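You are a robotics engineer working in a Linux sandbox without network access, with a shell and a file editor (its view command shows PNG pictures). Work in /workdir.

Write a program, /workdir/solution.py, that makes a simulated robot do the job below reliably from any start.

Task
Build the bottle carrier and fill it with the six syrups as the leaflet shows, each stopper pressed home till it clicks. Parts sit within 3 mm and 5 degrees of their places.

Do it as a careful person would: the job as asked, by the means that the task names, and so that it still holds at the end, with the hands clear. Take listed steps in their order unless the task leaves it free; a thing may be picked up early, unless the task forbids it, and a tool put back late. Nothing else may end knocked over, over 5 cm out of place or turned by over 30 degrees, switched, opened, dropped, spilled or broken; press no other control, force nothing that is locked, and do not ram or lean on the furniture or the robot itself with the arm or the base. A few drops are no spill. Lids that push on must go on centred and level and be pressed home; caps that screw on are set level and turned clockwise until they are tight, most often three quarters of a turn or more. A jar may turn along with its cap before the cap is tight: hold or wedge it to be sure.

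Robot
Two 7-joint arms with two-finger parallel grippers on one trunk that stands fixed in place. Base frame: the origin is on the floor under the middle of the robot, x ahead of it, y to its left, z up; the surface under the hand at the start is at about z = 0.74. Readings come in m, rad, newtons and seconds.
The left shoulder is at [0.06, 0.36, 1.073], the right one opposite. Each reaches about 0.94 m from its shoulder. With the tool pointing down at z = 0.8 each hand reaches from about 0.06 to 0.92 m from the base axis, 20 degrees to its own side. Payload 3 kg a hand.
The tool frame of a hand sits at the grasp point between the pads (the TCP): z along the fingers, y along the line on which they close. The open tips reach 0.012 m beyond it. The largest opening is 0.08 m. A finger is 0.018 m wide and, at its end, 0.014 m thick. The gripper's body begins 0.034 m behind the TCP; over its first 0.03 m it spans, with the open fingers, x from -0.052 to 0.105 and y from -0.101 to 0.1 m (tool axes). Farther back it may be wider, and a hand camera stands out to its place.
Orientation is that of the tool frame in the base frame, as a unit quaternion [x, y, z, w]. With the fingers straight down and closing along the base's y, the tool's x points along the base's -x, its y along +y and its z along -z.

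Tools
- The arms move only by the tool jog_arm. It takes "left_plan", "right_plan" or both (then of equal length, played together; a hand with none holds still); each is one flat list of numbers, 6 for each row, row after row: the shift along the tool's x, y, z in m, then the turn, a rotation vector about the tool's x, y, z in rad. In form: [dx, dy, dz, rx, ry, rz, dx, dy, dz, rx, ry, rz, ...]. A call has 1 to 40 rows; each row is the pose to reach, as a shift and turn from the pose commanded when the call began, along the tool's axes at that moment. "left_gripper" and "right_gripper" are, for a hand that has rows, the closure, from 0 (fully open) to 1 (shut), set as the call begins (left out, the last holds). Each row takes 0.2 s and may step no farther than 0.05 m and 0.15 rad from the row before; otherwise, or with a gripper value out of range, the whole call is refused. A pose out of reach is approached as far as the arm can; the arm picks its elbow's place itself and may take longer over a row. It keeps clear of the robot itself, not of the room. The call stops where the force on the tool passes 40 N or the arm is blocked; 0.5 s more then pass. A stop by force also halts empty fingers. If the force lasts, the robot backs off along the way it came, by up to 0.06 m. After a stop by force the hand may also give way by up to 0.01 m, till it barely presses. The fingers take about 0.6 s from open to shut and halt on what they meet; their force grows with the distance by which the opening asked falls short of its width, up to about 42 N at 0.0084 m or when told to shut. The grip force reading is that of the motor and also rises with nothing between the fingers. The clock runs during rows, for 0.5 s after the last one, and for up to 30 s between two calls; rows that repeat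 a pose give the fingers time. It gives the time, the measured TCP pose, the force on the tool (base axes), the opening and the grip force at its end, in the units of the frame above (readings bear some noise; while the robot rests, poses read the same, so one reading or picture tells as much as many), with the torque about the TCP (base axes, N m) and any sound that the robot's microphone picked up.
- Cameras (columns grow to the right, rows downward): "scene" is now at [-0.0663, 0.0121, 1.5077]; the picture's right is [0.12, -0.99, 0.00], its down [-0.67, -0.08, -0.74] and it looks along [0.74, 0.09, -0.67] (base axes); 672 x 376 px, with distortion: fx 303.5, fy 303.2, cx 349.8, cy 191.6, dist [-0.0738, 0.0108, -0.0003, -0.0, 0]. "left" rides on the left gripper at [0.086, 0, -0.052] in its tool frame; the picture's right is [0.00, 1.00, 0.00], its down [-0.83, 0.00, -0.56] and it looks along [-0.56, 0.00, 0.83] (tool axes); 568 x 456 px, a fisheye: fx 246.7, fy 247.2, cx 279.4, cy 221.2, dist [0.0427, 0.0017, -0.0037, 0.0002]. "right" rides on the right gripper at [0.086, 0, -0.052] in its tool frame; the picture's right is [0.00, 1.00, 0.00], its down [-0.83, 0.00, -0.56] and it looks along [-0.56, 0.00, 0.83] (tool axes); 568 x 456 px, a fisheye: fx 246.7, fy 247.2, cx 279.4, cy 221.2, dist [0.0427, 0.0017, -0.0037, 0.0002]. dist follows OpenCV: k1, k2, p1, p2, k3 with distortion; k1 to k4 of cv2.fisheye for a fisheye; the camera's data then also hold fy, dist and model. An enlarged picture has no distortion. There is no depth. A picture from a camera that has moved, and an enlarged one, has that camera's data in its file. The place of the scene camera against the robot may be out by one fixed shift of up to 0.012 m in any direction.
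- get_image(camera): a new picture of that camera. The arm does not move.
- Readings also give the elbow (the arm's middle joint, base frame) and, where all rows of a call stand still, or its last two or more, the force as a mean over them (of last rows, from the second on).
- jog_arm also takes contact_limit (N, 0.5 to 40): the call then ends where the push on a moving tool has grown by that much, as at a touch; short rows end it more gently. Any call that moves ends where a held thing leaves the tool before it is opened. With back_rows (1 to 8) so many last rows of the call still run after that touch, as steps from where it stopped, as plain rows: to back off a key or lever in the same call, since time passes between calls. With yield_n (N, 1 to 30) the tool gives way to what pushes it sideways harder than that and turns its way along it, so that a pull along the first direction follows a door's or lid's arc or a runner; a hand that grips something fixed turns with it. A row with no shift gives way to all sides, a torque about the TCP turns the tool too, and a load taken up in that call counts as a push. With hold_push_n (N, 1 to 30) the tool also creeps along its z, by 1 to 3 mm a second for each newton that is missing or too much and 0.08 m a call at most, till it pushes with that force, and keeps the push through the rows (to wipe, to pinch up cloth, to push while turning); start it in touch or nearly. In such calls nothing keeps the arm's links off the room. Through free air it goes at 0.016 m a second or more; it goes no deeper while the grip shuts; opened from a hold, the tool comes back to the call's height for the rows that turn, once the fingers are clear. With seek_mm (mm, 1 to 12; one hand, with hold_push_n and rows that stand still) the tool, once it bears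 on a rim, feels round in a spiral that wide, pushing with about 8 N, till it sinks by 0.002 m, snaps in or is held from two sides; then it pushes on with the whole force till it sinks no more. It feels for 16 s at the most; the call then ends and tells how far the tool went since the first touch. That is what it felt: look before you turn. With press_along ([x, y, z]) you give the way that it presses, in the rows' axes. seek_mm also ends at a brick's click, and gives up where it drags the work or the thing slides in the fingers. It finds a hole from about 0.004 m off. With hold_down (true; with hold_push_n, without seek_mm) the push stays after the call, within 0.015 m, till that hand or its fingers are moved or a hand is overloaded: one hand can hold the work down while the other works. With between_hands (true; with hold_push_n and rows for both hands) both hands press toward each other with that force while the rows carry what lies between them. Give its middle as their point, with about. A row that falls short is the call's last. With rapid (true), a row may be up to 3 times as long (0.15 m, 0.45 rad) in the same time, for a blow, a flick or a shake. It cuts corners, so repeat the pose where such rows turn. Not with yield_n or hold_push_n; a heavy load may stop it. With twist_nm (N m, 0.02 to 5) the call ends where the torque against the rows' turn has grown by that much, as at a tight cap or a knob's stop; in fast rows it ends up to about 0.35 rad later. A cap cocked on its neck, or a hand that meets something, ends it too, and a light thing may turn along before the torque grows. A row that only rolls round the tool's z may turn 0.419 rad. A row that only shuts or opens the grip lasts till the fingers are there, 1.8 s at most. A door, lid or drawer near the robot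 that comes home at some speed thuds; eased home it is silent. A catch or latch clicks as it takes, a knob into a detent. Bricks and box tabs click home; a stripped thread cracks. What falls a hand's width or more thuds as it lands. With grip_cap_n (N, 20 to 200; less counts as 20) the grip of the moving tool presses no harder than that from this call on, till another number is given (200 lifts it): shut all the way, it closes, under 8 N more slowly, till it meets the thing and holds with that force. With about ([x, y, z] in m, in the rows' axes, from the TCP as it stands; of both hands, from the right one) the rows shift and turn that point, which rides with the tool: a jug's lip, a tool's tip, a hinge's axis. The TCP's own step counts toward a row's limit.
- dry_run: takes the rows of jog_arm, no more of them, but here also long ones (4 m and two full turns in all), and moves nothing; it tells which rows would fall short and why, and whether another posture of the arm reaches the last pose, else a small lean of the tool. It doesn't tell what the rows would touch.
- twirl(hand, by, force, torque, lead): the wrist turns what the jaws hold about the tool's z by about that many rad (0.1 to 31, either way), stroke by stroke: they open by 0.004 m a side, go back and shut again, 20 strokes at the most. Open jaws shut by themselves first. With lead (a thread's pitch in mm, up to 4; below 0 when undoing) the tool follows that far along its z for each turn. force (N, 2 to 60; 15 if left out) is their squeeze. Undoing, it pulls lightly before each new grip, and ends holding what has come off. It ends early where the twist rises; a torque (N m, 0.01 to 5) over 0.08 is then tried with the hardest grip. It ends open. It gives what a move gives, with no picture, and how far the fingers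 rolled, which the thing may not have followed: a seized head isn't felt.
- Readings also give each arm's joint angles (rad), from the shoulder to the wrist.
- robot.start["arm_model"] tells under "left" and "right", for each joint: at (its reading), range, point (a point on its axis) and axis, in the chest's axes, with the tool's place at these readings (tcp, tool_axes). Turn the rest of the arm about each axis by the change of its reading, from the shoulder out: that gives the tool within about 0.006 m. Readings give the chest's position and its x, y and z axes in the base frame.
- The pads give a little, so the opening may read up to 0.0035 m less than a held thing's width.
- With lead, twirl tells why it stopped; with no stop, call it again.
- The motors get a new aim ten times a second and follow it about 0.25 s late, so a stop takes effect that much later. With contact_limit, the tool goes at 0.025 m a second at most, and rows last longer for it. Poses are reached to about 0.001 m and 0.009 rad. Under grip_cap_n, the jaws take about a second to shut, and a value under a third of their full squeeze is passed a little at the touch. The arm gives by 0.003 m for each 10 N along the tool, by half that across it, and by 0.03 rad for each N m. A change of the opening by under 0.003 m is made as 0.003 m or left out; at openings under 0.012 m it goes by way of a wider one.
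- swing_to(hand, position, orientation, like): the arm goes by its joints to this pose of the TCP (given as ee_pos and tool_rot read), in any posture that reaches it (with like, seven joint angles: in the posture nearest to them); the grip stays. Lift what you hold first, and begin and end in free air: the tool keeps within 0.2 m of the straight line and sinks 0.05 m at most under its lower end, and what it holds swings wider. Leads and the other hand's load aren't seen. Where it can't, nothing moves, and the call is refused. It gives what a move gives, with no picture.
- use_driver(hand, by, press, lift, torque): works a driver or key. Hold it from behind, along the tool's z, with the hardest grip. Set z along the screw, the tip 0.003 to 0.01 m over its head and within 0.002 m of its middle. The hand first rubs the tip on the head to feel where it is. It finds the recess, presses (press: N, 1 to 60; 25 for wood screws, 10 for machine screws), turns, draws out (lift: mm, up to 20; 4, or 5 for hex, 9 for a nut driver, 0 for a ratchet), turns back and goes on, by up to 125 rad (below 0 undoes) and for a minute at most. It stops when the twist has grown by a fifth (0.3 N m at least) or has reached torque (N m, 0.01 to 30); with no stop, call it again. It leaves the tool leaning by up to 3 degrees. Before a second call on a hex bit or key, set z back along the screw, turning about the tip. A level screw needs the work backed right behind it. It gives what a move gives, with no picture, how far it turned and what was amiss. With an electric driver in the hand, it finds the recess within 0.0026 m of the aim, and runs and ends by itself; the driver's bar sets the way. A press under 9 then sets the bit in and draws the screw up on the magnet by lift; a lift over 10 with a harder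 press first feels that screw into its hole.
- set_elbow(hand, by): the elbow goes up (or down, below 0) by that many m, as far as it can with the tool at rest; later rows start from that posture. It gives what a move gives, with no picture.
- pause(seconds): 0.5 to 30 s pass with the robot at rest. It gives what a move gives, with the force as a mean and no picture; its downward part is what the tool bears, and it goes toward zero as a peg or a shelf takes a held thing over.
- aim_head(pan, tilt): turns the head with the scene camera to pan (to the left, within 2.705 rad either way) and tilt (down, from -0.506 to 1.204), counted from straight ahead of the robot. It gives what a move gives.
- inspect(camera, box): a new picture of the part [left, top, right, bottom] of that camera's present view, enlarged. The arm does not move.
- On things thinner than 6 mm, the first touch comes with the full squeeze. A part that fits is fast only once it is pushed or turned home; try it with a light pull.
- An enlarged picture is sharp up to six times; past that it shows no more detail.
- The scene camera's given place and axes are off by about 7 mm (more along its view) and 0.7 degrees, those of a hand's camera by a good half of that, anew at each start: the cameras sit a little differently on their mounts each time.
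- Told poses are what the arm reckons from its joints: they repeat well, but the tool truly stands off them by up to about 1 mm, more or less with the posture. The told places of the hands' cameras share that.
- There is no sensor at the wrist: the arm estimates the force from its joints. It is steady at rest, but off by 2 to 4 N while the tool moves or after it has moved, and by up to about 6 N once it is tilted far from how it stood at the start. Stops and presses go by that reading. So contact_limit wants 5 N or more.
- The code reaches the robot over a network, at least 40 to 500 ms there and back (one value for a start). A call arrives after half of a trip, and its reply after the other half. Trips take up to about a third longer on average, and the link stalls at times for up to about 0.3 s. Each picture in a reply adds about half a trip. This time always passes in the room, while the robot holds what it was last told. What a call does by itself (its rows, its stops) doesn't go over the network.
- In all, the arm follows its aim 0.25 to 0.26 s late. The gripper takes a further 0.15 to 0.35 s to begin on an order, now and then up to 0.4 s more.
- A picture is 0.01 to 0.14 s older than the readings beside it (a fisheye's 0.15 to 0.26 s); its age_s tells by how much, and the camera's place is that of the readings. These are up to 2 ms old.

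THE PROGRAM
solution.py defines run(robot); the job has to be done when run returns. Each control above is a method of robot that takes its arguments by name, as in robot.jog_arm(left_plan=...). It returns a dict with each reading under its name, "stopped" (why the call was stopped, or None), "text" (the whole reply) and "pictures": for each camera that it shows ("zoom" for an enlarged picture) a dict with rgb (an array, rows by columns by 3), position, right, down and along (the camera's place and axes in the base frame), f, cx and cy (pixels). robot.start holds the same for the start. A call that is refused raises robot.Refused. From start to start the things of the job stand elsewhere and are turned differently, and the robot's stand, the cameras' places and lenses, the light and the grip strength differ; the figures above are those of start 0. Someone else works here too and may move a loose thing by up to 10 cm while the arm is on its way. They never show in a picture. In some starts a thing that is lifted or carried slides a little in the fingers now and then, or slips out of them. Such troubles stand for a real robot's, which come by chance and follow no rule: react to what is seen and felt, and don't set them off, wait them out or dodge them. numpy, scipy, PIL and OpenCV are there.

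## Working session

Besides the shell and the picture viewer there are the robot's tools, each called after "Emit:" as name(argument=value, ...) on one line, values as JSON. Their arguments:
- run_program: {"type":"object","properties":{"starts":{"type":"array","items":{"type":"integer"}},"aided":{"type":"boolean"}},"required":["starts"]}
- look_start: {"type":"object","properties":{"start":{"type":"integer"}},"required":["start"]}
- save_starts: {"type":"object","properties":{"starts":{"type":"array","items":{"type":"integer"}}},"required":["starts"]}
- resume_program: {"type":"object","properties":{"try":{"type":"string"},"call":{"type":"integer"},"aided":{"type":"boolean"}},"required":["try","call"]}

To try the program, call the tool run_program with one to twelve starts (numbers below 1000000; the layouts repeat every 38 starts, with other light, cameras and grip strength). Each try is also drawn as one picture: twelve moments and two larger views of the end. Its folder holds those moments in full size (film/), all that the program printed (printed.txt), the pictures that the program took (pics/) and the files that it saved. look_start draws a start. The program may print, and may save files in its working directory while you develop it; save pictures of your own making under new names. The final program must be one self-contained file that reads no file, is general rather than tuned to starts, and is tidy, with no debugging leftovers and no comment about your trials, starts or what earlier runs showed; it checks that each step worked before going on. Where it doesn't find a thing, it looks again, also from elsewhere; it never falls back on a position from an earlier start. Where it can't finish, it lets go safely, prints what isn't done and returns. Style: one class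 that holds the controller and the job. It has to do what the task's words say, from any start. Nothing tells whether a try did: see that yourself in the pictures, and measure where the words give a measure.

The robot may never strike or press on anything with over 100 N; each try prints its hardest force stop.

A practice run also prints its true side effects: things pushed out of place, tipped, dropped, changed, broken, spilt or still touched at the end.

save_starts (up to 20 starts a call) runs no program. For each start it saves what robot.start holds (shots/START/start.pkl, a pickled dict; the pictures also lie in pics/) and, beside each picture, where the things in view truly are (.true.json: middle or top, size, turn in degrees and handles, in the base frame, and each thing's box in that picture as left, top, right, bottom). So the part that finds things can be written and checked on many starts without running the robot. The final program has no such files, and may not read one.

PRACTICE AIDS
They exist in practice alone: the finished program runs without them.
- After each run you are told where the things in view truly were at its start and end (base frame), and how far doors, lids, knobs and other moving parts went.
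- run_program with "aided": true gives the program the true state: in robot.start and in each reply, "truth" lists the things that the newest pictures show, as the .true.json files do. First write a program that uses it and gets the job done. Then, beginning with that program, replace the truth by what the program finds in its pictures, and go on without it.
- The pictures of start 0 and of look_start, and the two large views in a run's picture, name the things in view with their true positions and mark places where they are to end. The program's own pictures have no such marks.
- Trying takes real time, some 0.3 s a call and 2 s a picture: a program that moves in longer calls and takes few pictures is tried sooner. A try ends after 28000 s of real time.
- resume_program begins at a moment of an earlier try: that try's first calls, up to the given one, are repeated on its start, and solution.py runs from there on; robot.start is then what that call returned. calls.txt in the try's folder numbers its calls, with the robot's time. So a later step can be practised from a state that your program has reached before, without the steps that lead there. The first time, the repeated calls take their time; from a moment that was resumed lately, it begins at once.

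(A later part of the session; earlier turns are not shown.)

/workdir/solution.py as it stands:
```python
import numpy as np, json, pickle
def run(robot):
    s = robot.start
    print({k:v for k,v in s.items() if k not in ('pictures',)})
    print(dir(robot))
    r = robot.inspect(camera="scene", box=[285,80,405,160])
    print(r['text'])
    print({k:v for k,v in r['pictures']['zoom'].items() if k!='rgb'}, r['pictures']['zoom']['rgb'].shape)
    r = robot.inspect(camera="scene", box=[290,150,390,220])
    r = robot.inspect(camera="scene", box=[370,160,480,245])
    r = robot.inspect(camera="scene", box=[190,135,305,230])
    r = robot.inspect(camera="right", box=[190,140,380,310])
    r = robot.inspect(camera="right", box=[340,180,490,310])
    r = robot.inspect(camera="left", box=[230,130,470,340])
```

View /tmp/all.png

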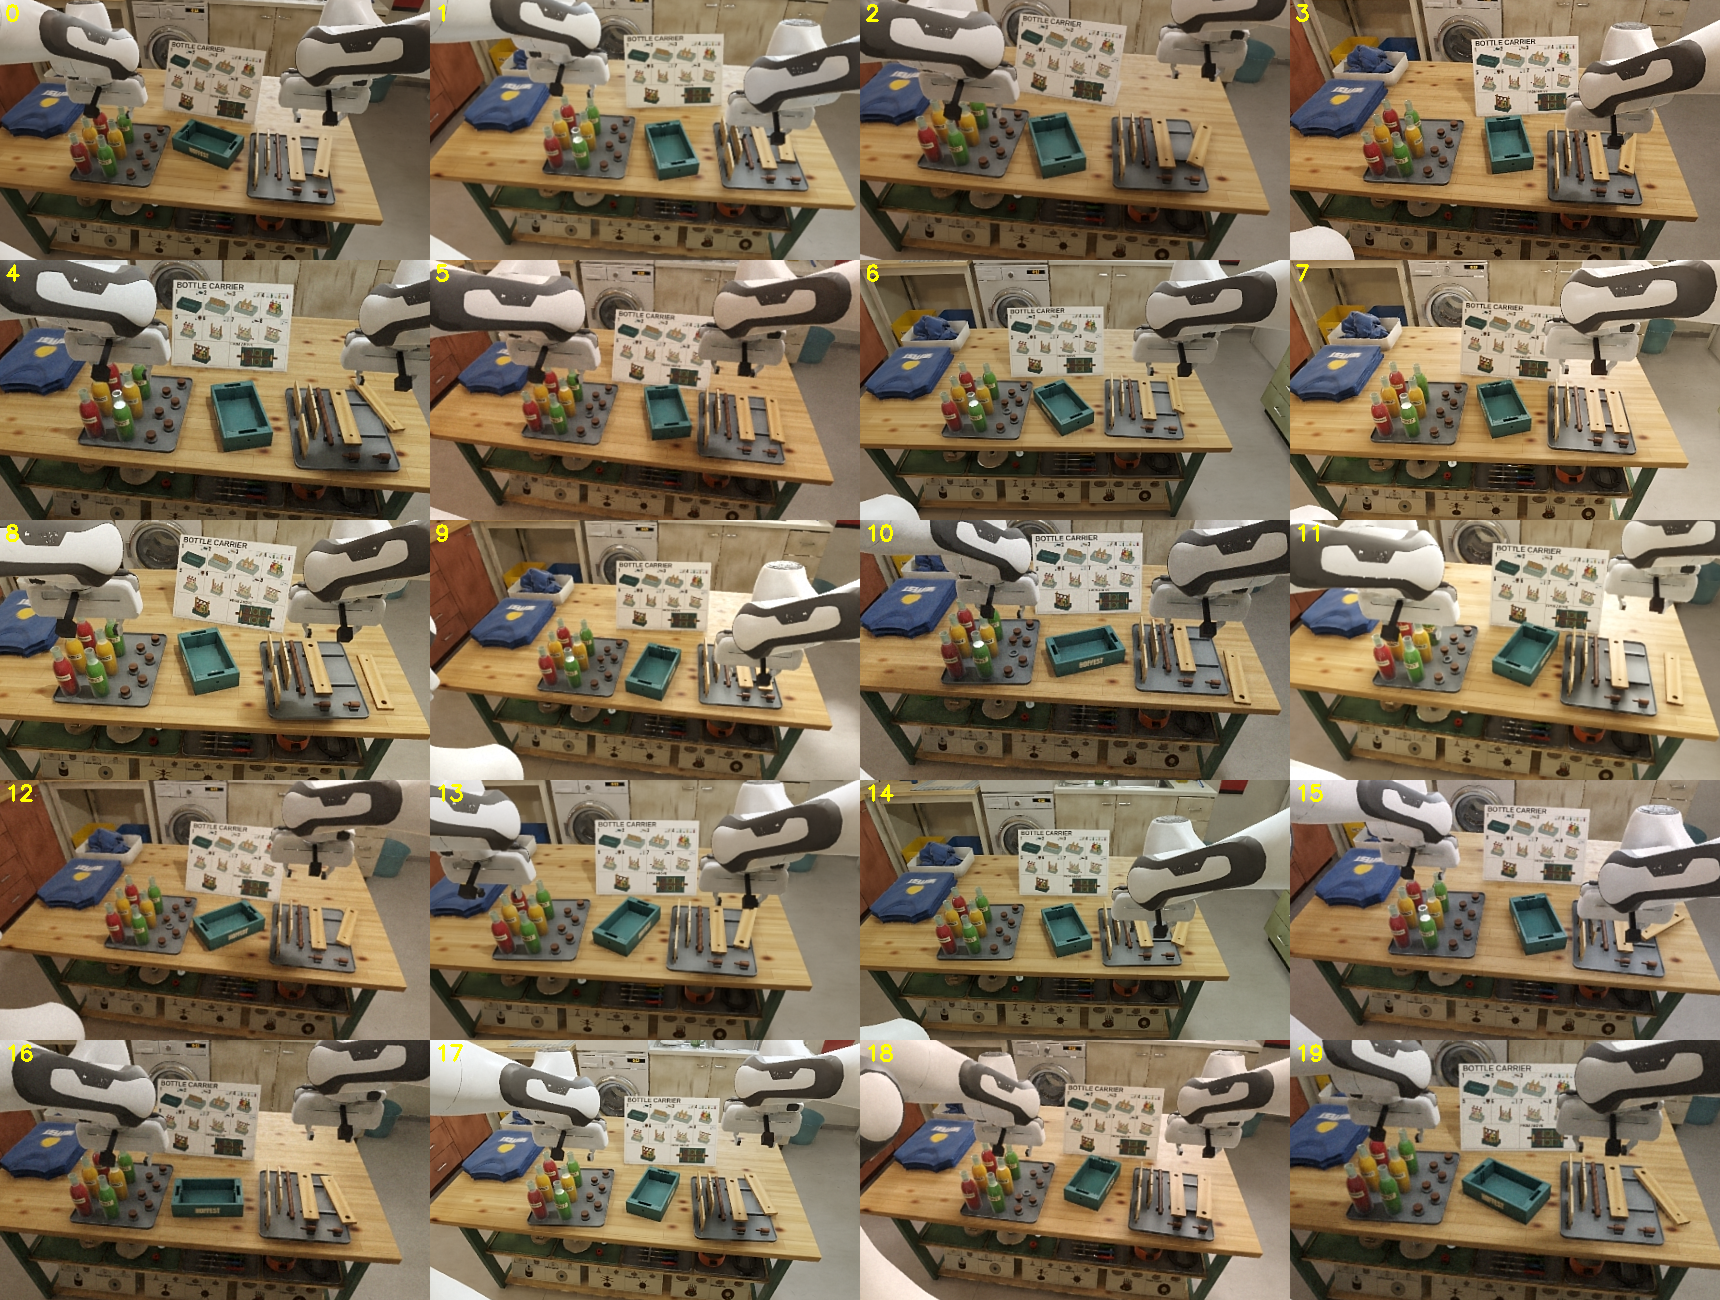

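```bash
cd /workdir; cat > /tmp/m.py <<'EOF'
import json,glob
for s in range(20):
    th={}
    for c in ['scene','left','right']:
        for t in json.load(open(f'shots/{s}/pics/000_{c}.true.json'))['things']:
            th[(t['name'],tuple(t['centre']))]=t
    out=[]
    for (n,c),t in th.items():
        if n in('carrier crate','handle post','cork stopper','long divider') or n not in ('short divider','locking peg','handle rod') and 'bottle' not in n or t['tilt'] not in (0,13,5):
            out.append(f"{n.split()[-1]} {c} y{t['yaw']:.0f} t{t['tilt']}")
    print(s,len(th),'; '.join(out))
print()
for s in range(20):
    th={}
    for c in ['scene','left','right']:
        for t in json.load(open(f'shots/{s}/pics/000_{c}.true.json'))['things']:
            th[(t['name'],tuple(t['centre']))]=t
    print(s,'; '.join(f"{n[:4]} {c[:2]} {t['yaw']:.0f}" for (n,c),t in th.items() if 'bottle' in n or 'peg' in n ) )
EOF
python3 /tmp/m.py
```

```text
0 16 crate (0.8, 0.142, 0.77) y68 t0; post (0.77, -0.184, 0.762) y0 t0; post (0.797, -0.29, 0.762) y167 t0; divider (0.77, -0.081, 0.78) y0 t0; stopper (0.615, 0.385, 0.758) y-90 t0
1 16 crate (0.711, 0.013, 0.77) y17 t0; post (0.768, -0.329, 0.762) y2 t0; post (0.812, -0.418, 0.762) y-6 t0; divider (0.764, -0.226, 0.78) y2 t0; stopper (0.615, 0.235, 0.758) y-90 t0
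2 16 crate (0.712, 0.157, 0.77) y-158 t0; post (0.768, -0.198, 0.762) y3 t0; post (0.779, -0.327, 0.758) y-19 t10; divider (0.763, -0.095, 0.78) y3 t0; stopper (0.611, 0.37, 0.758) y-93 t0
3 16 crate (0.776, 0.1, 0.77) y-165 t0; post (0.751, -0.212, 0.762) y1 t0; post (0.787, -0.324, 0.761) y166 t11; divider (0.748, -0.109, 0.78) y1 t0; stopper (0.62, 0.345, 0.758) y-87 t0
4 16 crate (0.725, 0.04, 0.77) y-163 t0; post (0.762, -0.281, 0.762) y4 t0; post (0.835, -0.394, 0.761) y23 t11; divider (0.755, -0.178, 0.78) y4 t0; stopper (0.615, 0.285, 0.758) y-90 t0
5 16 crate (0.752, 0.062, 0.77) y16 t0; post (0.77, -0.23, 0.762) y0 t0; post (0.777, -0.343, 0.761) y-4 t11; divider (0.77, -0.127, 0.78) y0 t0; stopper (0.611, 0.349, 0.758) y-89 t0
6 16 crate (0.763, 0.066, 0.77) y-148 t0; post (0.817, -0.271, 0.762) y-3 t0; post (0.865, -0.401, 0.758) y-7 t22; divider (0.823, -0.168, 0.78) y-3 t0; stopper (0.651, 0.288, 0.758) y-92 t0
7 16 crate (0.794, 0.064, 0.77) y19 t0; post (0.81, -0.274, 0.762) y-3 t0; post (0.805, -0.354, 0.762) y-3 t0; divider (0.816, -0.171, 0.78) y-3 t0; stopper (0.665, 0.285, 0.758) y-90 t0
8 16 crate (0.77, 0.094, 0.77) y20 t0; post (0.766, -0.254, 0.762) y3 t0; post (0.729, -0.435, 0.746) y-179 t0; divider (0.76, -0.151, 0.78) y3 t0; stopper (0.621, 0.321, 0.758) y-90 t0
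9 16 crate (0.745, 0.117, 0.77) y-12 t0; post (0.824, -0.215, 0.762) y2 t0; post (0.819, -0.289, 0.762) y180 t0; divider (0.819, -0.112, 0.78) y2 t0; stopper (0.649, 0.326, 0.758) y-89 t0
10 16 crate (0.771, 0.056, 0.77) y112 t0; post (0.82, -0.28, 0.762) y0 t0; post (0.711, -0.441, 0.746) y175 t0; divider (0.82, -0.177, 0.78) y0 t0; stopper (0.661, 0.292, 0.758) y-86 t0
11 16 crate (0.769, 0.086, 0.77) y-19 t0; post (0.778, -0.219, 0.762) y-1 t0; post (0.749, -0.403, 0.746) y172 t0; divider (0.775, -0.106, 0.78) y-1 t0; stopper (0.612, 0.349, 0.758) y-88 t0
12 16 crate (0.782, 0.106, 0.77) y127 t0; post (0.816, -0.226, 0.762) y-2 t0; post (0.843, -0.347, 0.76) y-19 t11; divider (0.819, -0.123, 0.78) y-2 t0; stopper (0.665, 0.335, 0.758) y-90 t0
13 16 crate (0.797, 0.153, 0.77) y-26 t0; post (0.803, -0.167, 0.762) y-2 t0; post (0.83, -0.273, 0.762) y163 t0; divider (0.807, -0.064, 0.78) y-2 t0; stopper (0.667, 0.387, 0.758) y-87 t0
14 16 crate (0.782, 0.097, 0.77) y-159 t0; post (0.815, -0.209, 0.762) y3 t0; post (0.827, -0.38, 0.755) y-22 t8; divider (0.81, -0.106, 0.78) y3 t0; stopper (0.669, 0.355, 0.758) y-87 t0
15 16 crate (0.739, -0.008, 0.77) y19 t0; post (0.76, -0.308, 0.762) y-2 t0; post (0.792, -0.458, 0.757) y-51 t6; divider (0.764, -0.205, 0.78) y-2 t0; stopper (0.612, 0.259, 0.758) y-87 t0
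16 16 crate (0.714, 0.118, 0.77) y96 t0; post (0.77, -0.23, 0.762) y0 t0; post (0.763, -0.334, 0.762) y-170 t0; divider (0.77, -0.127, 0.78) y0 t0; stopper (0.612, 0.354, 0.758) y-90 t0
17 16 crate (0.757, 0.092, 0.77) y165 t0; post (0.768, -0.227, 0.762) y3 t0; post (0.813, -0.329, 0.762) y12 t0; divider (0.762, -0.124, 0.78) y3 t0; stopper (0.612, 0.334, 0.758) y-85 t0
18 16 crate (0.778, 0.082, 0.77) y162 t0; post (0.76, -0.236, 0.762) y-3 t0; post (0.758, -0.337, 0.762) y170 t0; divider (0.766, -0.134, 0.78) y-3 t0; stopper (0.598, 0.333, 0.758) y-91 t0
19 16 crate (0.722, 0.115, 0.77) y-118 t0; post (0.77, -0.222, 0.762) y1 t0; post (0.767, -0.361, 0.757) y25 t8; divider (0.769, -0.119, 0.78) y1 t0; stopper (0.615, 0.362, 0.758) y-88 t0

0 lock (0.61, -0.169) -90; lock (0.611, -0.254) -90; rasp (0.62, 0.555) -90; rasp (0.8, 0.555) -90; quin (0.71, 0.555) -90; quin (0.71, 0.46) -90; mint (0.8, 0.46) -90; mint (0.62, 0.46) -90
1 lock (0.607, -0.319) -88; lock (0.61, -0.404) -88; rasp (0.62, 0.405) -90; rasp (0.8, 0.405) -90; quin (0.71, 0.405) -90; quin (0.71, 0.31) -90; mint (0.8, 0.31) -90; mint (0.62, 0.31) -90
2 lock (0.608, -0.19) -87; lock (0.612, -0.275) -87; rasp (0.623, 0.54) -93; rasp (0.803, 0.531) -93; quin (0.713, 0.535) -93; quin (0.709, 0.44) -93; mint (0.799, 0.436) -93; mint (0.619, 0.445) -93
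3 lock (0.59, -0.201) -89; lock (0.592, -0.286) -89; rasp (0.617, 0.515) -87; rasp (0.797, 0.523) -87; quin (0.707, 0.519) -87; quin (0.71, 0.41) -8; mint (0.797, 0.443) -13; mint (0.621, 0.42) -87
4 lock (0.601, -0.276) -86; lock (0.607, -0.361) -86; rasp (0.62, 0.455) -90; rasp (0.8, 0.455) -90; quin (0.71, 0.455) -90; quin (0.71, 0.36) -90; mint (0.8, 0.36) -90; mint (0.62, 0.36) -90
5 lock (0.61, -0.215) -90; lock (0.61, -0.3) -90; rasp (0.614, 0.519) -89; rasp (0.794, 0.521) -89; quin (0.704, 0.52) -89; quin (0.705, 0.425) -89; mint (0.795, 0.426) -89; mint (0.615, 0.424) -89
6 lock (0.658, -0.247) -93; lock (0.653, -0.331) -93; rasp (0.662, 0.457) -92; rasp (0.842, 0.452) -92; quin (0.752, 0.454) -92; quin (0.749, 0.36) -92; mint (0.839, 0.357) -92; mint (0.659, 0.362) -92
7 lock (0.651, -0.25) -93; lock (0.646, -0.334) -93; rasp (0.67, 0.455) -90; rasp (0.85, 0.455) -90; quin (0.76, 0.455) -90; quin (0.76, 0.36) -90; mint (0.841, 0.367) 149; mint (0.67, 0.36) -90
8 lock (0.605, -0.248) -87; lock (0.61, -0.333) -87; rasp (0.627, 0.491) -90; rasp (0.807, 0.49) -90; quin (0.717, 0.49) -90; quin (0.717, 0.395) -90; mint (0.807, 0.395) -90; mint (0.627, 0.396) -90
9 lock (0.663, -0.206) -88; lock (0.667, -0.291) -88; rasp (0.652, 0.496) -89; rasp (0.832, 0.499) -89; quin (0.742, 0.498) -89; quin (0.743, 0.403) -89; mint (0.833, 0.404) -89; mint (0.653, 0.401) -89
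10 lock (0.66, -0.265) -90; lock (0.66, -0.35) -90; rasp (0.654, 0.462) -86; rasp (0.834, 0.475) -86; quin (0.744, 0.469) -86; quin (0.751, 0.374) -86; mint (0.841, 0.38) -86; mint (0.661, 0.368) -86
11 lock (0.613, -0.191) -91; lock (0.612, -0.276) -91; rasp (0.611, 0.519) -88; rasp (0.791, 0.526) -88; quin (0.701, 0.523) -88; quin (0.704, 0.428) -88; mint (0.794, 0.431) -88; mint (0.615, 0.424) -88
12 lock (0.657, -0.205) -92; lock (0.654, -0.29) -92; rasp (0.67, 0.505) -90; rasp (0.85, 0.505) -90; quin (0.76, 0.505) -90; quin (0.76, 0.41) -90; mint (0.85, 0.41) -90; mint (0.67, 0.41) -90
13 lock (0.644, -0.146) -92; lock (0.641, -0.231) -92; rasp (0.662, 0.557) -87; rasp (0.842, 0.567) -87; quin (0.752, 0.562) -87; quin (0.757, 0.467) -87; mint (0.847, 0.472) -87; mint (0.668, 0.462) -87
14 lock (0.655, -0.202) -87; lock (0.659, -0.287) -87; rasp (0.665, 0.525) -87; rasp (0.845, 0.534) -87; quin (0.755, 0.53) -87; quin (0.76, 0.435) -87; mint (0.85, 0.439) -87; mint (0.67, 0.43) -87
15 lock (0.601, -0.287) -92; lock (0.598, -0.372) -92; rasp (0.609, 0.429) -87; rasp (0.789, 0.437) -87; quin (0.699, 0.433) -87; quin (0.703, 0.338) -87; mint (0.793, 0.342) -87; mint (0.613, 0.334) -87
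16 lock (0.61, -0.215) -90; lock (0.61, -0.3) -90; rasp (0.618, 0.524) -90; rasp (0.798, 0.523) -90; quin (0.708, 0.524) -90; quin (0.708, 0.429) -90; mint (0.798, 0.428) -90; mint (0.618, 0.429) -90
17 lock (0.608, -0.221) -87; lock (0.613, -0.306) -87; rasp (0.602, 0.504) -85; rasp (0.781, 0.52) -85; quin (0.691, 0.512) -85; quin (0.7, 0.417) -85; mint (0.789, 0.425) -85; mint (0.61, 0.409) -85
18 lock (0.602, -0.212) -93; lock (0.597, -0.297) -93; rasp (0.605, 0.503) -91; rasp (0.785, 0.501) -91; quin (0.695, 0.502) -91; quin (0.694, 0.407) -91; mint (0.784, 0.406) -91; mint (0.604, 0.408) -91
19 lock (0.61, -0.208) -89; lock (0.611, -0.293) -89; rasp (0.613, 0.532) -88; rasp (0.793, 0.54) -88; quin (0.703, 0.536) -88; quin (0.707, 0.441) -88; mint (0.797, 0.445) -88; mint (0.617, 0.437) -88
```

```bash
cd /workdir; mkdir -p dev; cat > dev/base.py <<'EOF'
import numpy as np, cv2, json, pickle, time, os
from scipy.spatial.transform import Rotation as Rot, Slerp

def unit(v):
    v=np.asarray(v,float); return v/np.linalg.norm(v)
def frame(z, x):
    z=unit(z); x=np.asarray(x,float); x=unit(x-z*(x@z)); return np.column_stack([x,np.cross(z,x),z])
def down(yaw=0.0, pitch=0.0):
    """yaw: heading the camera looks to; pitch: fingers swing forward"""
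    R=np.array([[-1,0,0],[0,1,0],[0,0,-1.]])
    return Rot.from_euler('z',yaw).as_matrix()@Rot.from_euler('y',-pitch).as_matrix()@R
def project(pic, P):
    P=np.atleast_2d(np.asarray(P,float))-pic['position']
    c=P@np.column_stack([pic['right'],pic['down'],pic['along']])
    m=pic.get('model')
    if m=='fisheye':
        r=np.hypot(c[:,0],c[:,1])+1e-12; th=np.arctan2(r,c[:,2]); k=pic['dist']
        d=th*(1+k[0]*th**2+k[1]*th**4+k[2]*th**6+k[3]*th**8)
        x,y=c[:,0]/r*d,c[:,1]/r*d
    else:
        x,y=c[:,0]/c[:,2],c[:,1]/c[:,2]
        if m:
            k1,k2,p1,p2,k3=pic['dist']; r2=x*x+y*y; g=1+k1*r2+k2*r2**2+k3*r2**3
            x,y=x*g+2*p1*x*y+p2*(r2+2*x*x), y*g+p1*(r2+2*y*y)+2*p2*x*y
    return np.column_stack([pic['f']*x+pic['cx'],pic.get('fy',pic['f'])*y+pic['cy']])

class Dev:
    def __init__(s,robot):
        s.r=robot; s.last=dict(robot.start); s.cmd={}
        for h in ('left','right'):
            s.cmd[h]=s.pose(h)
    def pose(s,h):
        return np.array(s.last[h+'_ee_pos']),Rot.from_quat(s.last[h+'_tool_rot']).as_matrix()
    def note(s,r):
        s.last.update(r); return r
    def rows(s,h,p,R,step=0.045,turn=0.14,hold=0):
        p0,R0=s.cmd[h]; d=R0.T@(np.asarray(p)-p0); w=Rot.from_matrix(R0.T@R).as_rotvec()
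        n=max(1,int(np.ceil(max(np.linalg.norm(d)/step,np.linalg.norm(w)/turn))))
        return [list(np.r_[d,w]*min(1,(i+1)/n)) for i in range(n+hold)]
    def move(s,h,p,R=None,grip=None,step=0.045,hold=0,**kw):
        if R is None: R=s.cmd[h][1]
        rows=s.rows(h,p,R,step,hold=hold)
        a={h+'_plan':[float(v) for r in rows for v in r]}
        if grip is not None: a[h+'_gripper']=float(grip)
        r=s.note(s.r.jog_arm(**a,**kw))
        s.cmd[h]=(np.array(p,float),R)
        q,Q=s.pose(h)
        e=np.linalg.norm(q-p); er=np.linalg.norm(Rot.from_matrix(Q.T@R).as_rotvec())
        print('move',h,np.round(p,4),'err',np.round((q-p)*1000,1),round(er,4),'stop',r['stopped'],'F',r[h+'_force'],'gap',r[h+'_finger_gap'],'q',r[h+'_joint angles'],list(r.get('pictures',{})))
        if r['stopped'] or e>0.004: s.cmd[h]=(q,Q)
        return r
    def swing(s,h,p,R,like=None):
        kw={} if like is None else {'like':list(like)}
        r=s.note(s.r.swing_to(hand=h,position=[float(v) for v in p],orientation=[float(v) for v in Rot.from_matrix(R).as_quat()],**kw))
        s.cmd[h]=s.pose(h)
        print('swing',h,np.round(p,4),r[h+'_ee_pos'],r[h+'_joint angles'],r['stopped'])
        return r
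    def pic(s,c):
        return s.note(s.r.get_image(camera=c))['pictures'][c]
    def zoom(s,c,pic,P,half):
        u,v=project(pic,P)[0]; H,W=pic['rgb'].shape[:2]
        box=[int(max(0,u-half)),int(max(0,v-half)),int(min(W,u+half)),int(min(H,v+half))]
        return s.r.inspect(camera=c,box=box)['pictures']['zoom']
    def truth(s,name):
        return [t for t in s.last['truth'] if t['name']==name]
EOF
cat > dev/e1.py <<'EOF'
def run(robot):
    d=Dev(robot)
    c=d.truth('carrier crate')[0]['centre']
    d.move('left',[0.4,0.55,1.1],down(0.5))
    r=d.move('right',[0.72,c[1]-0.02,1.02],down(0,0.5))
    print(r['text'])
    p=d.pic('right')
    d.zoom('right',p,[1.02,c[1],0.85],110)
    p=d.pic('scene')
    d.zoom('scene',p,[1.02,c[1],0.85],60)
EOF
cat dev/base.py dev/e1.py > solution.py
```

```text
(no output)
```

Emit:
run_program(starts=[0,1,2,6], aided=true)

```text
start 0: the program ran to its end; ended at 5 s after 6 calls; force stops 0; side effects: none; picture: runs/003_start0/film.png
truly, at the start (base frame, m): carrier crate middle [0.8, 0.142, 0.77], turned 68.0 degrees; handle post middle [0.77, -0.184, 0.762], turned 0.0 degrees; locking peg middle [0.61, -0.169, 0.761], turned -90.0 degrees; short divider middle [0.662, -0.041, 0.78], turned 0.0 degrees; handle post middle [0.797, -0.29, 0.762], turned 167.0 degrees; locking peg middle [0.611, -0.254, 0.761], turned -90.0 degrees; short divider middle [0.818, -0.041, 0.78], turned 0.0 degrees; long divider middle [0.77, -0.081, 0.78], turned 0.0 degrees; handle rod middle [0.77, -0.122, 0.764], turned 0.0 degrees; raspberry syrup bottle middle [0.62, 0.555, 0.826], turned -90.0 degrees; raspberry syrup bottle middle [0.8, 0.555, 0.826], turned -90.0 degrees; quince syrup bottle middle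 [0.71, 0.555, 0.826], turned -90.0 degrees; quince syrup bottle middle [0.71, 0.46, 0.826], turned -90.0 degrees; mint syrup bottle middle [0.8, 0.46, 0.826], turned -90.0 degrees; mint syrup bottle middle [0.62, 0.46, 0.826], turned -90.0 degrees; cork stopper middle [0.615, 0.385, 0.758], turned -90.0 degrees
truly, at the end (base frame, m): carrier crate middle [0.8, 0.142, 0.77], turned 68.0 degrees; handle post middle [0.77, -0.184, 0.762], turned 0.0 degrees; locking peg middle [0.61, -0.169, 0.761], turned -90.0 degrees; short divider middle [0.662, -0.041, 0.78], turned 0.0 degrees; handle post middle [0.797, -0.29, 0.762], turned 167.0 degrees; locking peg middle [0.611, -0.254, 0.761], turned -90.0 degrees; short divider middle [0.818, -0.041, 0.78], turned 0.0 degrees; long divider middle [0.77, -0.081, 0.78], turned 0.0 degrees; handle rod middle [0.77, -0.122, 0.764], turned 0.0 degrees; raspberry syrup bottle middle [0.62, 0.555, 0.826], turned -90.0 degrees; raspberry syrup bottle middle [0.8, 0.555, 0.826], turned -90.0 degrees; quince syrup bottle middle [0.71, 0.555, 0.826], turned -90.0 degrees; quince syrup bottle middle [0.71, 0.46, 0.826], turned -90.0 degrees; mint syrup bottle middle [0.8, 0.46, 0.826], turned -90.0 degrees; mint syrup bottle middle [0.62, 0.46, 0.826], turned -90.0 degrees; cork stopper middle [0.615, 0.385, 0.758], turned -90.0 degrees
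move left [0.4  0.55 1.1 ] err [-0.6 -0.1  0.1] 0.0042 stop None F [2.4, 0.9, 0.7] gap 0.0801 q [-0.3, -0.522, -0.188, 2.503, -0.098, 1.155, 0.075] []
move right [0.72  0.122 1.02 ] err [-0.1  0.3  0. ] 0.0051 stop None F [-0.1, 0.7, -0.4] gap 0.0801 q [0.632, 0.738, 0.066, 1.234, -0.48, 0.827, 0.939] []
clock: 4.2
left_ee_pos: [0.3993, 0.55, 1.1]
left_tool_rot: [-0.248, 0.969, 0.0, 0.001]
left_force: [1.6, 0.8, 1.2]
left_ft_torque: [-0.02, 0.13, 0.06]
left_finger_gap: 0.0801
left_finger_force: 0.0
left_joint angles: [-0.302, -0.524, -0.185, 2.506, -0.101, 1.152, 0.079]
left_elbow: [-0.0288, 0.348, 1.3871]
right_ee_pos: [0.7199, 0.1223, 1.02]
right_tool_rot: [0.0, 0.969, -0.001, 0.245]
right_force: [-0.1, 0.7, -0.4]
right_ft_torque: [-0.1, -0.07, 0.19]
right_finger_gap: 0.0801
right_finger_force: 0.1
right_joint angles: [0.632, 0.738, 0.066, 1.234, -0.48, 0.827, 0.939]
right_elbow: [0.2781, -0.1937, 1.251]
right joints allow a turn about the tool's z of: [1.571, -4.712]
chest position: [0.0001, 0.0002, 1.073]
chest axes: [[1.0, 0.0002, -0.0002], [-0.0002, 1.0, -0.0001], [0.0002, 0.0001, 1.0]]
head pan, tilt: [0.122, 0.735]

start 1: the program ran to its end; ended at 8 s after 6 calls; force stops 0; side effects: none; picture: runs/003_start1/film.png
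truly, at the start (base frame, m): carrier crate middle [0.711, 0.013, 0.77], turned 17.0 degrees; handle post middle [0.768, -0.329, 0.762], turned 2.0 degrees; locking peg middle [0.607, -0.319, 0.761], turned -88.0 degrees; short divider middle [0.655, -0.19, 0.78], turned 2.0 degrees; handle post middle [0.812, -0.418, 0.762], turned -6.0 degrees; locking peg middle [0.61, -0.404, 0.761], turned -88.0 degrees; short divider middle [0.811, -0.185, 0.78], turned 2.0 degrees; long divider middle [0.764, -0.226, 0.78], turned 2.0 degrees; handle rod middle [0.766, -0.267, 0.764], turned 2.0 degrees; raspberry syrup bottle middle [0.62, 0.405, 0.826], turned -90.0 degrees; raspberry syrup bottle middle [0.8, 0.405, 0.826], turned -90.0 degrees; quince syrup bottle middle [0.71, 0.405, 0.826], turned -90.0 degrees; quince syrup bottle middle [0.71, 0.31, 0.826], turned -90.0 degrees; mint syrup bottle middle [0.8, 0.31, 0.826], turned -90.0 degrees; mint syrup bottle middle [0.62, 0.31, 0.826], turned -90.0 degrees; cork stopper middle [0.615, 0.235, 0.758], turned -90.0 degrees
truly, at the end (base frame, m): carrier crate middle [0.711, 0.013, 0.77], turned 17.0 degrees; handle post middle [0.768, -0.329, 0.762], turned 2.0 degrees; locking peg middle [0.607, -0.319, 0.761], turned -88.0 degrees; short divider middle [0.655, -0.19, 0.78], turned 2.0 degrees; handle post middle [0.812, -0.418, 0.762], turned -6.0 degrees; locking peg middle [0.61, -0.404, 0.761], turned -88.0 degrees; short divider middle [0.811, -0.185, 0.78], turned 2.0 degrees; long divider middle [0.764, -0.226, 0.78], turned 2.0 degrees; handle rod middle [0.766, -0.267, 0.764], turned 2.0 degrees; raspberry syrup bottle middle [0.62, 0.405, 0.826], turned -90.0 degrees; raspberry syrup bottle middle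 [0.8, 0.405, 0.826], turned -90.0 degrees; quince syrup bottle middle [0.71, 0.405, 0.826], turned -90.0 degrees; quince syrup bottle middle [0.71, 0.31, 0.826], turned -90.0 degrees; mint syrup bottle middle [0.8, 0.31, 0.826], turned -90.0 degrees; mint syrup bottle middle [0.62, 0.31, 0.826], turned -90.0 degrees; cork stopper middle [0.615, 0.235, 0.758], turned -90.0 degrees
move left [0.4  0.55 1.1 ] err [-0.8  0.4  0.4] 0.0023 stop None F [0.0, 0.3, 0.2] gap 0.0799 q [-0.232, -0.527, -0.248, 2.501, -0.136, 1.161, 0.108] []
move right [ 0.72  -0.007  1.02 ] err [-0.5 -0.2  0.3] 0.0041 stop None F [-1.1, 1.5, -1.6] gap 0.0799 q [0.445, 0.478, 0.08, 1.676, -0.492, 0.599, 0.864] []
clock: 5.6
left_ee_pos: [0.3996, 0.5498, 1.1003]
left_tool_rot: [-0.248, 0.969, 0.0, -0.001]
left_force: [0.2, -0.1, -0.2]
left_ft_torque: [0.03, 0.26, -0.09]
left_finger_gap: 0.0799
left_finger_force: 0.0
left_joint angles: [-0.232, -0.529, -0.248, 2.501, -0.134, 1.161, 0.108]
left_elbow: [-0.0329, 0.359, 1.3858]
right_ee_pos: [0.7195, -0.0072, 1.0203]
right_tool_rot: [0.0, 0.969, 0.002, 0.247]
right_force: [-1.1, 1.5, -1.6]
right_ft_torque: [-0.36, -0.15, 0.06]
right_finger_gap: 0.0799
right_finger_force: 0.0
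right_joint angles: [0.445, 0.478, 0.08, 1.676, -0.492, 0.599, 0.864]
right_elbow: [0.2538, -0.2599, 1.3159]
right joints allow a turn about the tool's z of: [1.92, -4.712]
chest position: [0.0001, 0.0, 1.0728]
chest axes: [[1.0, 0.0, 0.0], [0.0, 1.0, 0.0], [0.0, 0.0, 1.0]]
head pan, tilt: [0.094, 0.777]

start 2: the program ran to its end; ended at 6 s after 6 calls; force stops 0; side effects: none; picture: runs/003_start2/film.png
truly, at the start (base frame, m): carrier crate middle [0.712, 0.157, 0.77], turned -158.0 degrees; handle post middle [0.768, -0.198, 0.762], turned 3.0 degrees; locking peg middle [0.608, -0.19, 0.761], turned -87.0 degrees; short divider middle [0.654, -0.06, 0.78], turned 3.0 degrees; handle post middle [0.779, -0.327, 0.758], turned -19.0 degrees; locking peg middle [0.612, -0.275, 0.761], turned -87.0 degrees; short divider middle [0.81, -0.052, 0.78], turned 3.0 degrees; long divider middle [0.763, -0.095, 0.78], turned 3.0 degrees; handle rod middle [0.765, -0.135, 0.764], turned 3.0 degrees; raspberry syrup bottle middle [0.623, 0.54, 0.826], turned -93.0 degrees; raspberry syrup bottle middle [0.803, 0.531, 0.826], turned -93.0 degrees; quince syrup bottle middle [0.713, 0.535, 0.826], turned -93.0 degrees; quince syrup bottle middle [0.709, 0.44, 0.826], turned -93.0 degrees; mint syrup bottle middle [0.799, 0.436, 0.826], turned -93.0 degrees; mint syrup bottle middle [0.619, 0.445, 0.826], turned -93.0 degrees; cork stopper middle [0.611, 0.37, 0.758], turned -93.0 degrees
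truly, at the end (base frame, m): carrier crate middle [0.712, 0.157, 0.77], turned -158.0 degrees; handle post middle [0.768, -0.198, 0.762], turned 3.0 degrees; locking peg middle [0.608, -0.19, 0.761], turned -87.0 degrees; short divider middle [0.654, -0.06, 0.78], turned 3.0 degrees; handle post middle [0.779, -0.327, 0.758], turned -19.0 degrees; locking peg middle [0.612, -0.275, 0.761], turned -87.0 degrees; short divider middle [0.81, -0.052, 0.78], turned 3.0 degrees; long divider middle [0.763, -0.095, 0.78], turned 3.0 degrees; handle rod middle [0.765, -0.135, 0.764], turned 3.0 degrees; raspberry syrup bottle middle [0.623, 0.54, 0.826], turned -93.0 degrees; raspberry syrup bottle middle [0.803, 0.531, 0.826], turned -93.0 degrees; quince syrup bottle middle [0.713, 0.535, 0.826], turned -93.0 degrees; quince syrup bottle middle [0.709, 0.44, 0.826], turned -93.0 degrees; mint syrup bottle middle [0.799, 0.436, 0.826], turned -93.0 degrees; mint syrup bottle middle [0.619, 0.445, 0.826], turned -93.0 degrees; cork stopper middle [0.611, 0.37, 0.758], turned -93.0 degrees
move left [0.4  0.55 1.1 ] err [-0.6  0.3 -0.7] 0.0049 stop None F [0.5, 1.1, -1.1] gap 0.08 q [-0.236, -0.531, -0.248, 2.506, -0.134, 1.152, 0.103] []
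move right [0.72  0.137 1.02 ] err [ 0.9 -0.9 -0.2] 0.0042 stop None F [1.6, 0.2, -0.2] gap 0.08 q [0.658, 0.782, 0.052, 1.162, -0.468, 0.853, 0.941] []
clock: 5.0
left_ee_pos: [0.3997, 0.5498, 1.0992]
left_tool_rot: [-0.245, 0.969, 0.001, 0.001]
left_force: [-2.1, 0.1, -0.4]
left_ft_torque: [-0.07, -0.27, -0.04]
left_finger_gap: 0.08
left_finger_force: 0.1
left_joint angles: [-0.234, -0.531, -0.244, 2.506, -0.136, 1.152, 0.105]
left_elbow: [-0.0333, 0.358, 1.3861]
right_ee_pos: [0.7209, 0.1361, 1.0198]
right_tool_rot: [0.002, 0.969, 0.0, 0.248]
right_force: [1.6, 0.2, -0.2]
right_ft_torque: [0.02, 0.05, 0.05]
right_finger_gap: 0.08
right_finger_force: 0.1
right_joint angles: [0.658, 0.782, 0.052, 1.162, -0.468, 0.853, 0.941]
right_elbow: [0.2801, -0.1851, 1.239]
right joints allow a turn about the tool's z of: [1.222, -4.712]
chest position: [0.0001, 0.0001, 1.073]
chest axes: [[1.0, 0.0, 0.0], [0.0, 1.0, 0.0], [0.0, 0.0, 1.0]]
head pan, tilt: [0.098, 0.763]

start 6: the program ran to its end; ended at 4 s after 6 calls; force stops 0; side effects: none; picture: runs/003_start6/film.png
truly, at the start (base frame, m): carrier crate middle [0.763, 0.066, 0.77], turned -148.0 degrees; handle post middle [0.817, -0.271, 0.762], turned -3.0 degrees; locking peg middle [0.658, -0.247, 0.761], turned -93.0 degrees; short divider middle [0.718, -0.122, 0.78], turned -3.0 degrees; handle post middle [0.865, -0.401, 0.758], turned -7.0 degrees; locking peg middle [0.653, -0.331, 0.761], turned -93.0 degrees; short divider middle [0.873, -0.131, 0.78], turned -3.0 degrees; long divider middle [0.823, -0.168, 0.78], turned -3.0 degrees; handle rod middle [0.821, -0.209, 0.764], turned -3.0 degrees; raspberry syrup bottle middle [0.662, 0.457, 0.826], turned -92.0 degrees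; raspberry syrup bottle middle [0.842, 0.452, 0.826], turned -92.0 degrees; quince syrup bottle middle [0.752, 0.454, 0.826], turned -92.0 degrees; quince syrup bottle middle [0.749, 0.36, 0.826], turned -92.0 degrees; mint syrup bottle middle [0.839, 0.357, 0.826], turned -92.0 degrees; mint syrup bottle middle [0.659, 0.362, 0.826], turned -92.0 degrees; cork stopper middle [0.651, 0.288, 0.758], turned -92.0 degrees
truly, at the end (base frame, m): carrier crate middle [0.763, 0.066, 0.77], turned -148.0 degrees; handle post middle [0.817, -0.271, 0.762], turned -3.0 degrees; locking peg middle [0.658, -0.247, 0.761], turned -93.0 degrees; short divider middle [0.718, -0.122, 0.78], turned -3.0 degrees; handle post middle [0.865, -0.401, 0.758], turned -7.0 degrees; locking peg middle [0.653, -0.331, 0.761], turned -93.0 degrees; short divider middle [0.873, -0.131, 0.78], turned -3.0 degrees; long divider middle [0.823, -0.168, 0.78], turned -3.0 degrees; handle rod middle [0.821, -0.209, 0.764], turned -3.0 degrees; raspberry syrup bottle middle [0.662, 0.457, 0.826], turned -92.0 degrees; raspberry syrup bottle middle [0.842, 0.452, 0.826], turned -92.0 degrees; quince syrup bottle middle [0.752, 0.454, 0.826], turned -92.0 degrees; quince syrup bottle middle [0.749, 0.36, 0.826], turned -92.0 degrees; mint syrup bottle middle [0.839, 0.357, 0.826], turned -92.0 degrees; mint syrup bottle middle [0.659, 0.362, 0.826], turned -92.0 degrees; cork stopper middle [0.651, 0.288, 0.758], turned -92.0 degrees
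move left [0.4  0.55 1.1 ] err [-0.5 -0.1 -0.3] 0.0068 stop None F [0.9, -0.4, -0.8] gap 0.0801 q [-0.768, -0.527, 0.232, 2.505, 0.122, 1.157, -0.11] []
move right [0.72  0.046 1.02 ] err [ 0.7  0.1 -0.3] 0.0036 stop None F [0.3, 0.2, -1.8] gap 0.0801 q [0.496, 0.572, 0.108, 1.52, -0.527, 0.686, 0.929] []
clock: 3.8
left_ee_pos: [0.3995, 0.5499, 1.1001]
left_tool_rot: [-0.248, 0.969, 0.001, -0.001]
left_force: [0.6, 0.5, -0.4]
left_ft_torque: [0.01, 0.13, 0.13]
left_finger_gap: 0.0801
left_finger_force: 0.0
left_joint angles: [-0.766, -0.527, 0.229, 2.503, 0.124, 1.157, -0.117]
left_elbow: [0.0088, 0.285, 1.3869]
right_ee_pos: [0.7207, 0.0461, 1.0197]
right_tool_rot: [0.001, 0.969, 0.0, 0.249]
right_force: [0.3, 0.2, -1.8]
right_ft_torque: [0.17, 0.15, -0.05]
right_finger_gap: 0.0801
right_finger_force: 0.0
right_joint angles: [0.496, 0.572, 0.108, 1.52, -0.527, 0.686, 0.929]
right_elbow: [0.2671, -0.2381, 1.2941]
right joints allow a turn about the tool's z of: [1.92, -4.712]
chest position: [-0.0, -0.0001, 1.073]
chest axes: [[1.0, 0.0002, 0.0], [-0.0002, 1.0, 0.0001], [0.0, -0.0001, 1.0]]
head pan, tilt: [0.019, 0.74]
```

```bash
cd /workdir; ls runs/003_start0/pics; python3 -c "
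import cv2,numpy as np
ims=[cv2.resize(cv2.imread(f'runs/003_start{s}/pics/{n}_zoom.png'),(660,660)) for s,n in [(0,'004'),(1,'004'),(2,'004'),(6,'004')]] if 0 else None
import glob
ims=[]
for s in [0,1,2,6]:
    f=sorted(glob.glob(f'runs/003_start{s}/pics/*zoom.png'))
    ims.append(cv2.rotate(cv2.resize(cv2.imread(f[0]),(700,700)),cv2.ROTATE_180))
cv2.imwrite('/tmp/a.png',np.vstack([np.hstack(ims[:2]),np.hstack(ims[2:])]))
"
```

```text
000_left.json
000_left.png
000_right.json
000_right.png
000_scene.json
000_scene.png
003_right.json
003_right.png
004_zoom.json
004_zoom.png
005_scene.json
005_scene.png
006_zoom.json
006_zoom.png
```

View /tmp/a.png

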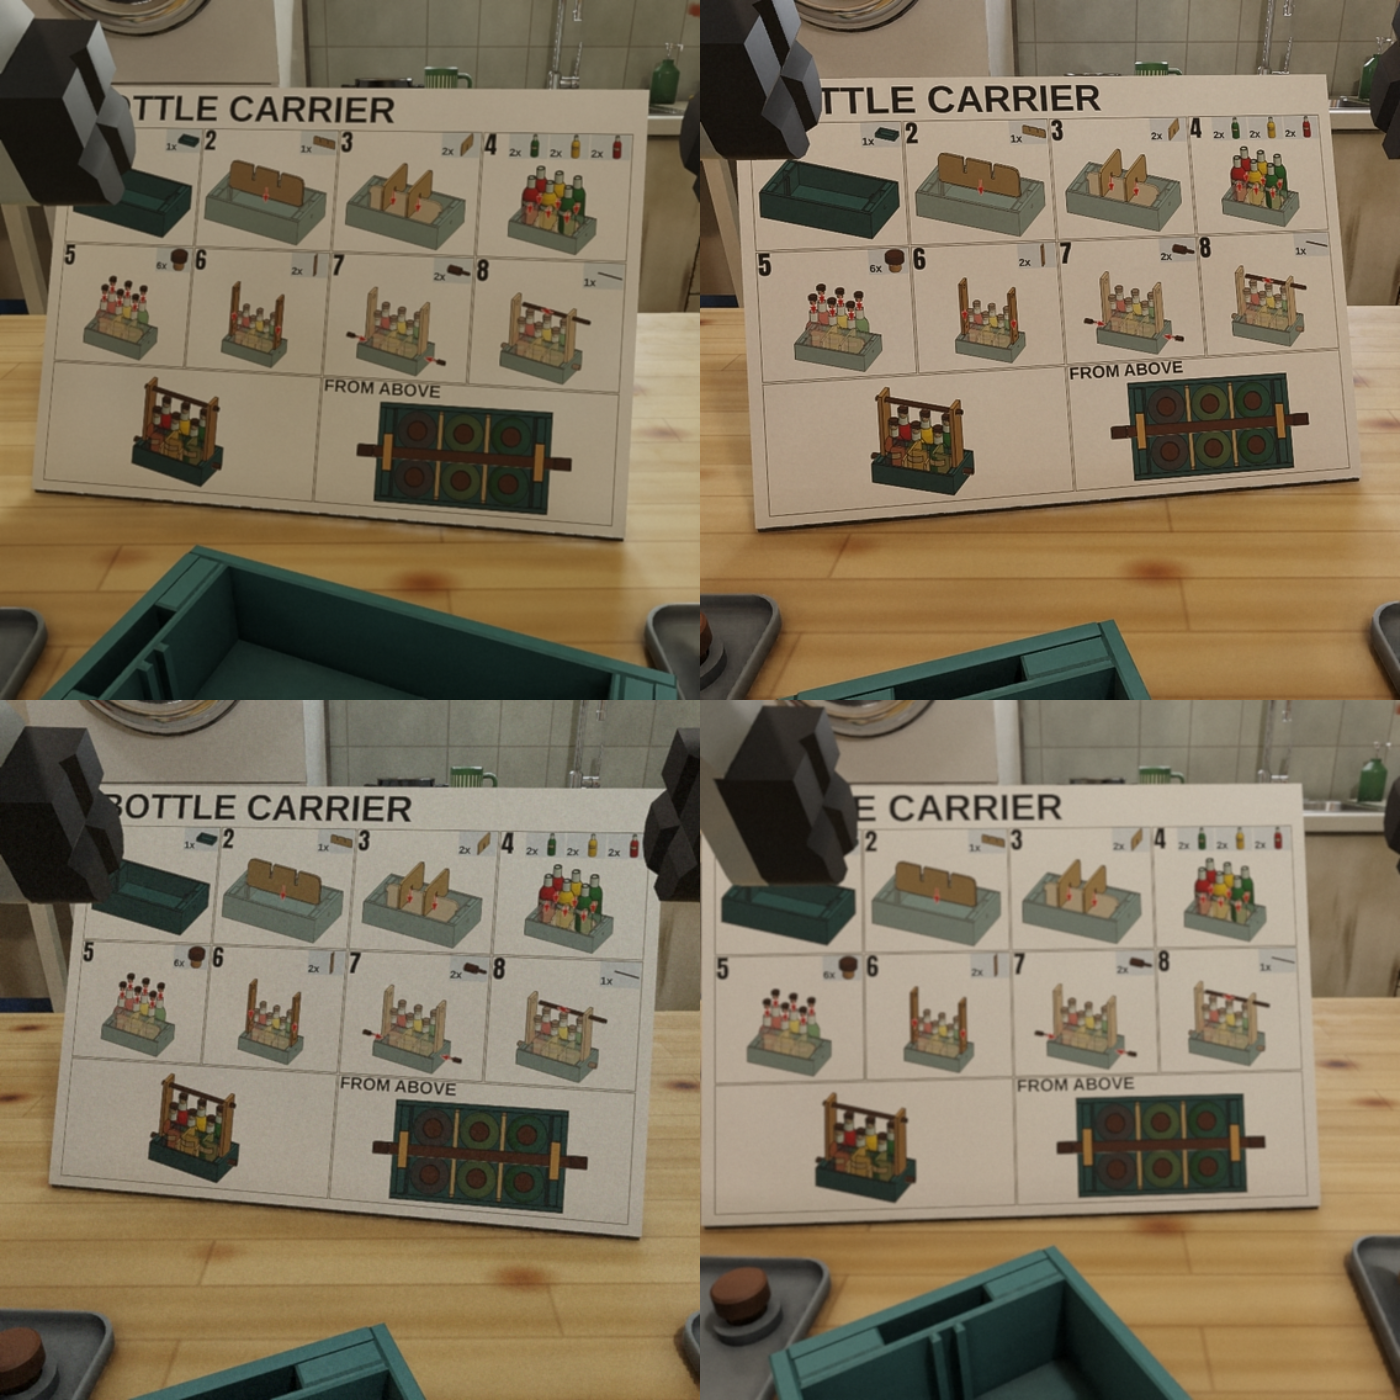

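```bash
cd /workdir; cat > dev/e1.py <<'EOF'
import builtins
LOG=open('log.txt','w')
def print(*a): builtins.print(*a,file=LOG,flush=True)
def run(robot):
    d=Dev(robot)
    c=d.truth('carrier crate')[0]['centre']
    d.move('left',[0.4,0.55,1.1],down(0.5))
    r=d.move('right',[0.72,c[1]-0.02,1.02],down(0,0.5))
    p=d.pic('right')
    # panels; coordinates in the 700 px rotated zoom of the earlier look
    u0,v0=project(p,[1.02,c[1],0.85])[0]
    for (x,y) in [(265,190),(405,190),(555,195),(405,315),(545,320),(185,430),(465,455),(130,190),(255,310)]:
        u=u0-(x-350)*220/700*1.03; v=v0-(y-350)*220/700*1.03
        hh=30 if (x,y)!=(465,455) else 42
        robot.inspect(camera='right',box=[int(u-hh),int(v-hh),int(u+hh),int(v+hh)])
EOF
cat dev/base.py dev/e1.py > solution.py
```

```text
(no output)
```

Emit:
run_program(starts=[1], aided=true)

```text
start 1: the program ran to its end; ended at 12 s after 12 calls; force stops 0; side effects: none; picture: runs/004_start1/film.png
truly, at the start (base frame, m): carrier crate middle [0.711, 0.013, 0.77], turned 17.0 degrees; handle post middle [0.768, -0.329, 0.762], turned 2.0 degrees; locking peg middle [0.607, -0.319, 0.761], turned -88.0 degrees; short divider middle [0.655, -0.19, 0.78], turned 2.0 degrees; handle post middle [0.812, -0.418, 0.762], turned -6.0 degrees; locking peg middle [0.61, -0.404, 0.761], turned -88.0 degrees; short divider middle [0.811, -0.185, 0.78], turned 2.0 degrees; long divider middle [0.764, -0.226, 0.78], turned 2.0 degrees; handle rod middle [0.766, -0.267, 0.764], turned 2.0 degrees; raspberry syrup bottle middle [0.62, 0.405, 0.826], turned -90.0 degrees; raspberry syrup bottle middle [0.8, 0.405, 0.826], turned -90.0 degrees; quince syrup bottle middle [0.71, 0.405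, 0.826], turned -90.0 degrees; quince syrup bottle middle [0.71, 0.31, 0.826], turned -90.0 degrees; mint syrup bottle middle [0.8, 0.31, 0.826], turned -90.0 degrees; mint syrup bottle middle [0.62, 0.31, 0.826], turned -90.0 degrees; cork stopper middle [0.615, 0.235, 0.758], turned -90.0 degrees
truly, at the end (base frame, m): carrier crate middle [0.711, 0.013, 0.77], turned 17.0 degrees; handle post middle [0.768, -0.329, 0.762], turned 2.0 degrees; locking peg middle [0.607, -0.319, 0.761], turned -88.0 degrees; short divider middle [0.655, -0.19, 0.78], turned 2.0 degrees; handle post middle [0.812, -0.418, 0.762], turned -6.0 degrees; locking peg middle [0.61, -0.404, 0.761], turned -88.0 degrees; short divider middle [0.811, -0.185, 0.78], turned 2.0 degrees; long divider middle [0.764, -0.226, 0.78], turned 2.0 degrees; handle rod middle [0.766, -0.267, 0.764], turned 2.0 degrees; raspberry syrup bottle middle [0.62, 0.405, 0.826], turned -90.0 degrees; raspberry syrup bottle middle [0.8, 0.405, 0.826], turned -90.0 degrees; quince syrup bottle middle [0.71, 0.405, 0.826], turned -90.0 degrees; quince syrup bottle middle [0.71, 0.31, 0.826], turned -90.0 degrees; mint syrup bottle middle [0.8, 0.31, 0.826], turned -90.0 degrees; mint syrup bottle middle [0.62, 0.31, 0.826], turned -90.0 degrees; cork stopper middle [0.615, 0.235, 0.758], turned -90.0 degrees
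```

```bash
cd /workdir; ls runs/004_start1 ; python3 -c "
import cv2,numpy as np,glob
f=sorted(glob.glob(f'runs/004_start1/pics/*zoom.png'))
ims=[cv2.rotate(cv2.resize(cv2.imread(x),(520,520)),cv2.ROTATE_180) for x in f]
print(cv2.imread(f[0]).shape, open(f[0][:-3]+'json').read())
cv2.imwrite('/tmp/a.png',np.vstack([np.hstack(ims[:3]),np.hstack(ims[3:6]),np.hstack(ims[6:9])]))
"
```

```text
calls.txt
film
film.png
log.txt
pics
printed.txt
solution.py
(568, 568, 3) {"position": [0.6184, -0.0077, 1.0244], "right": [-0.0012, 1.0, 0.0005], "down": [0.4565, 0.0002, 0.8898], "along": [0.8898, 0.0012, -0.4565], "f": 2103.2, "cx": -66.6, "cy": -315.2, "age_s": 0.212}
```

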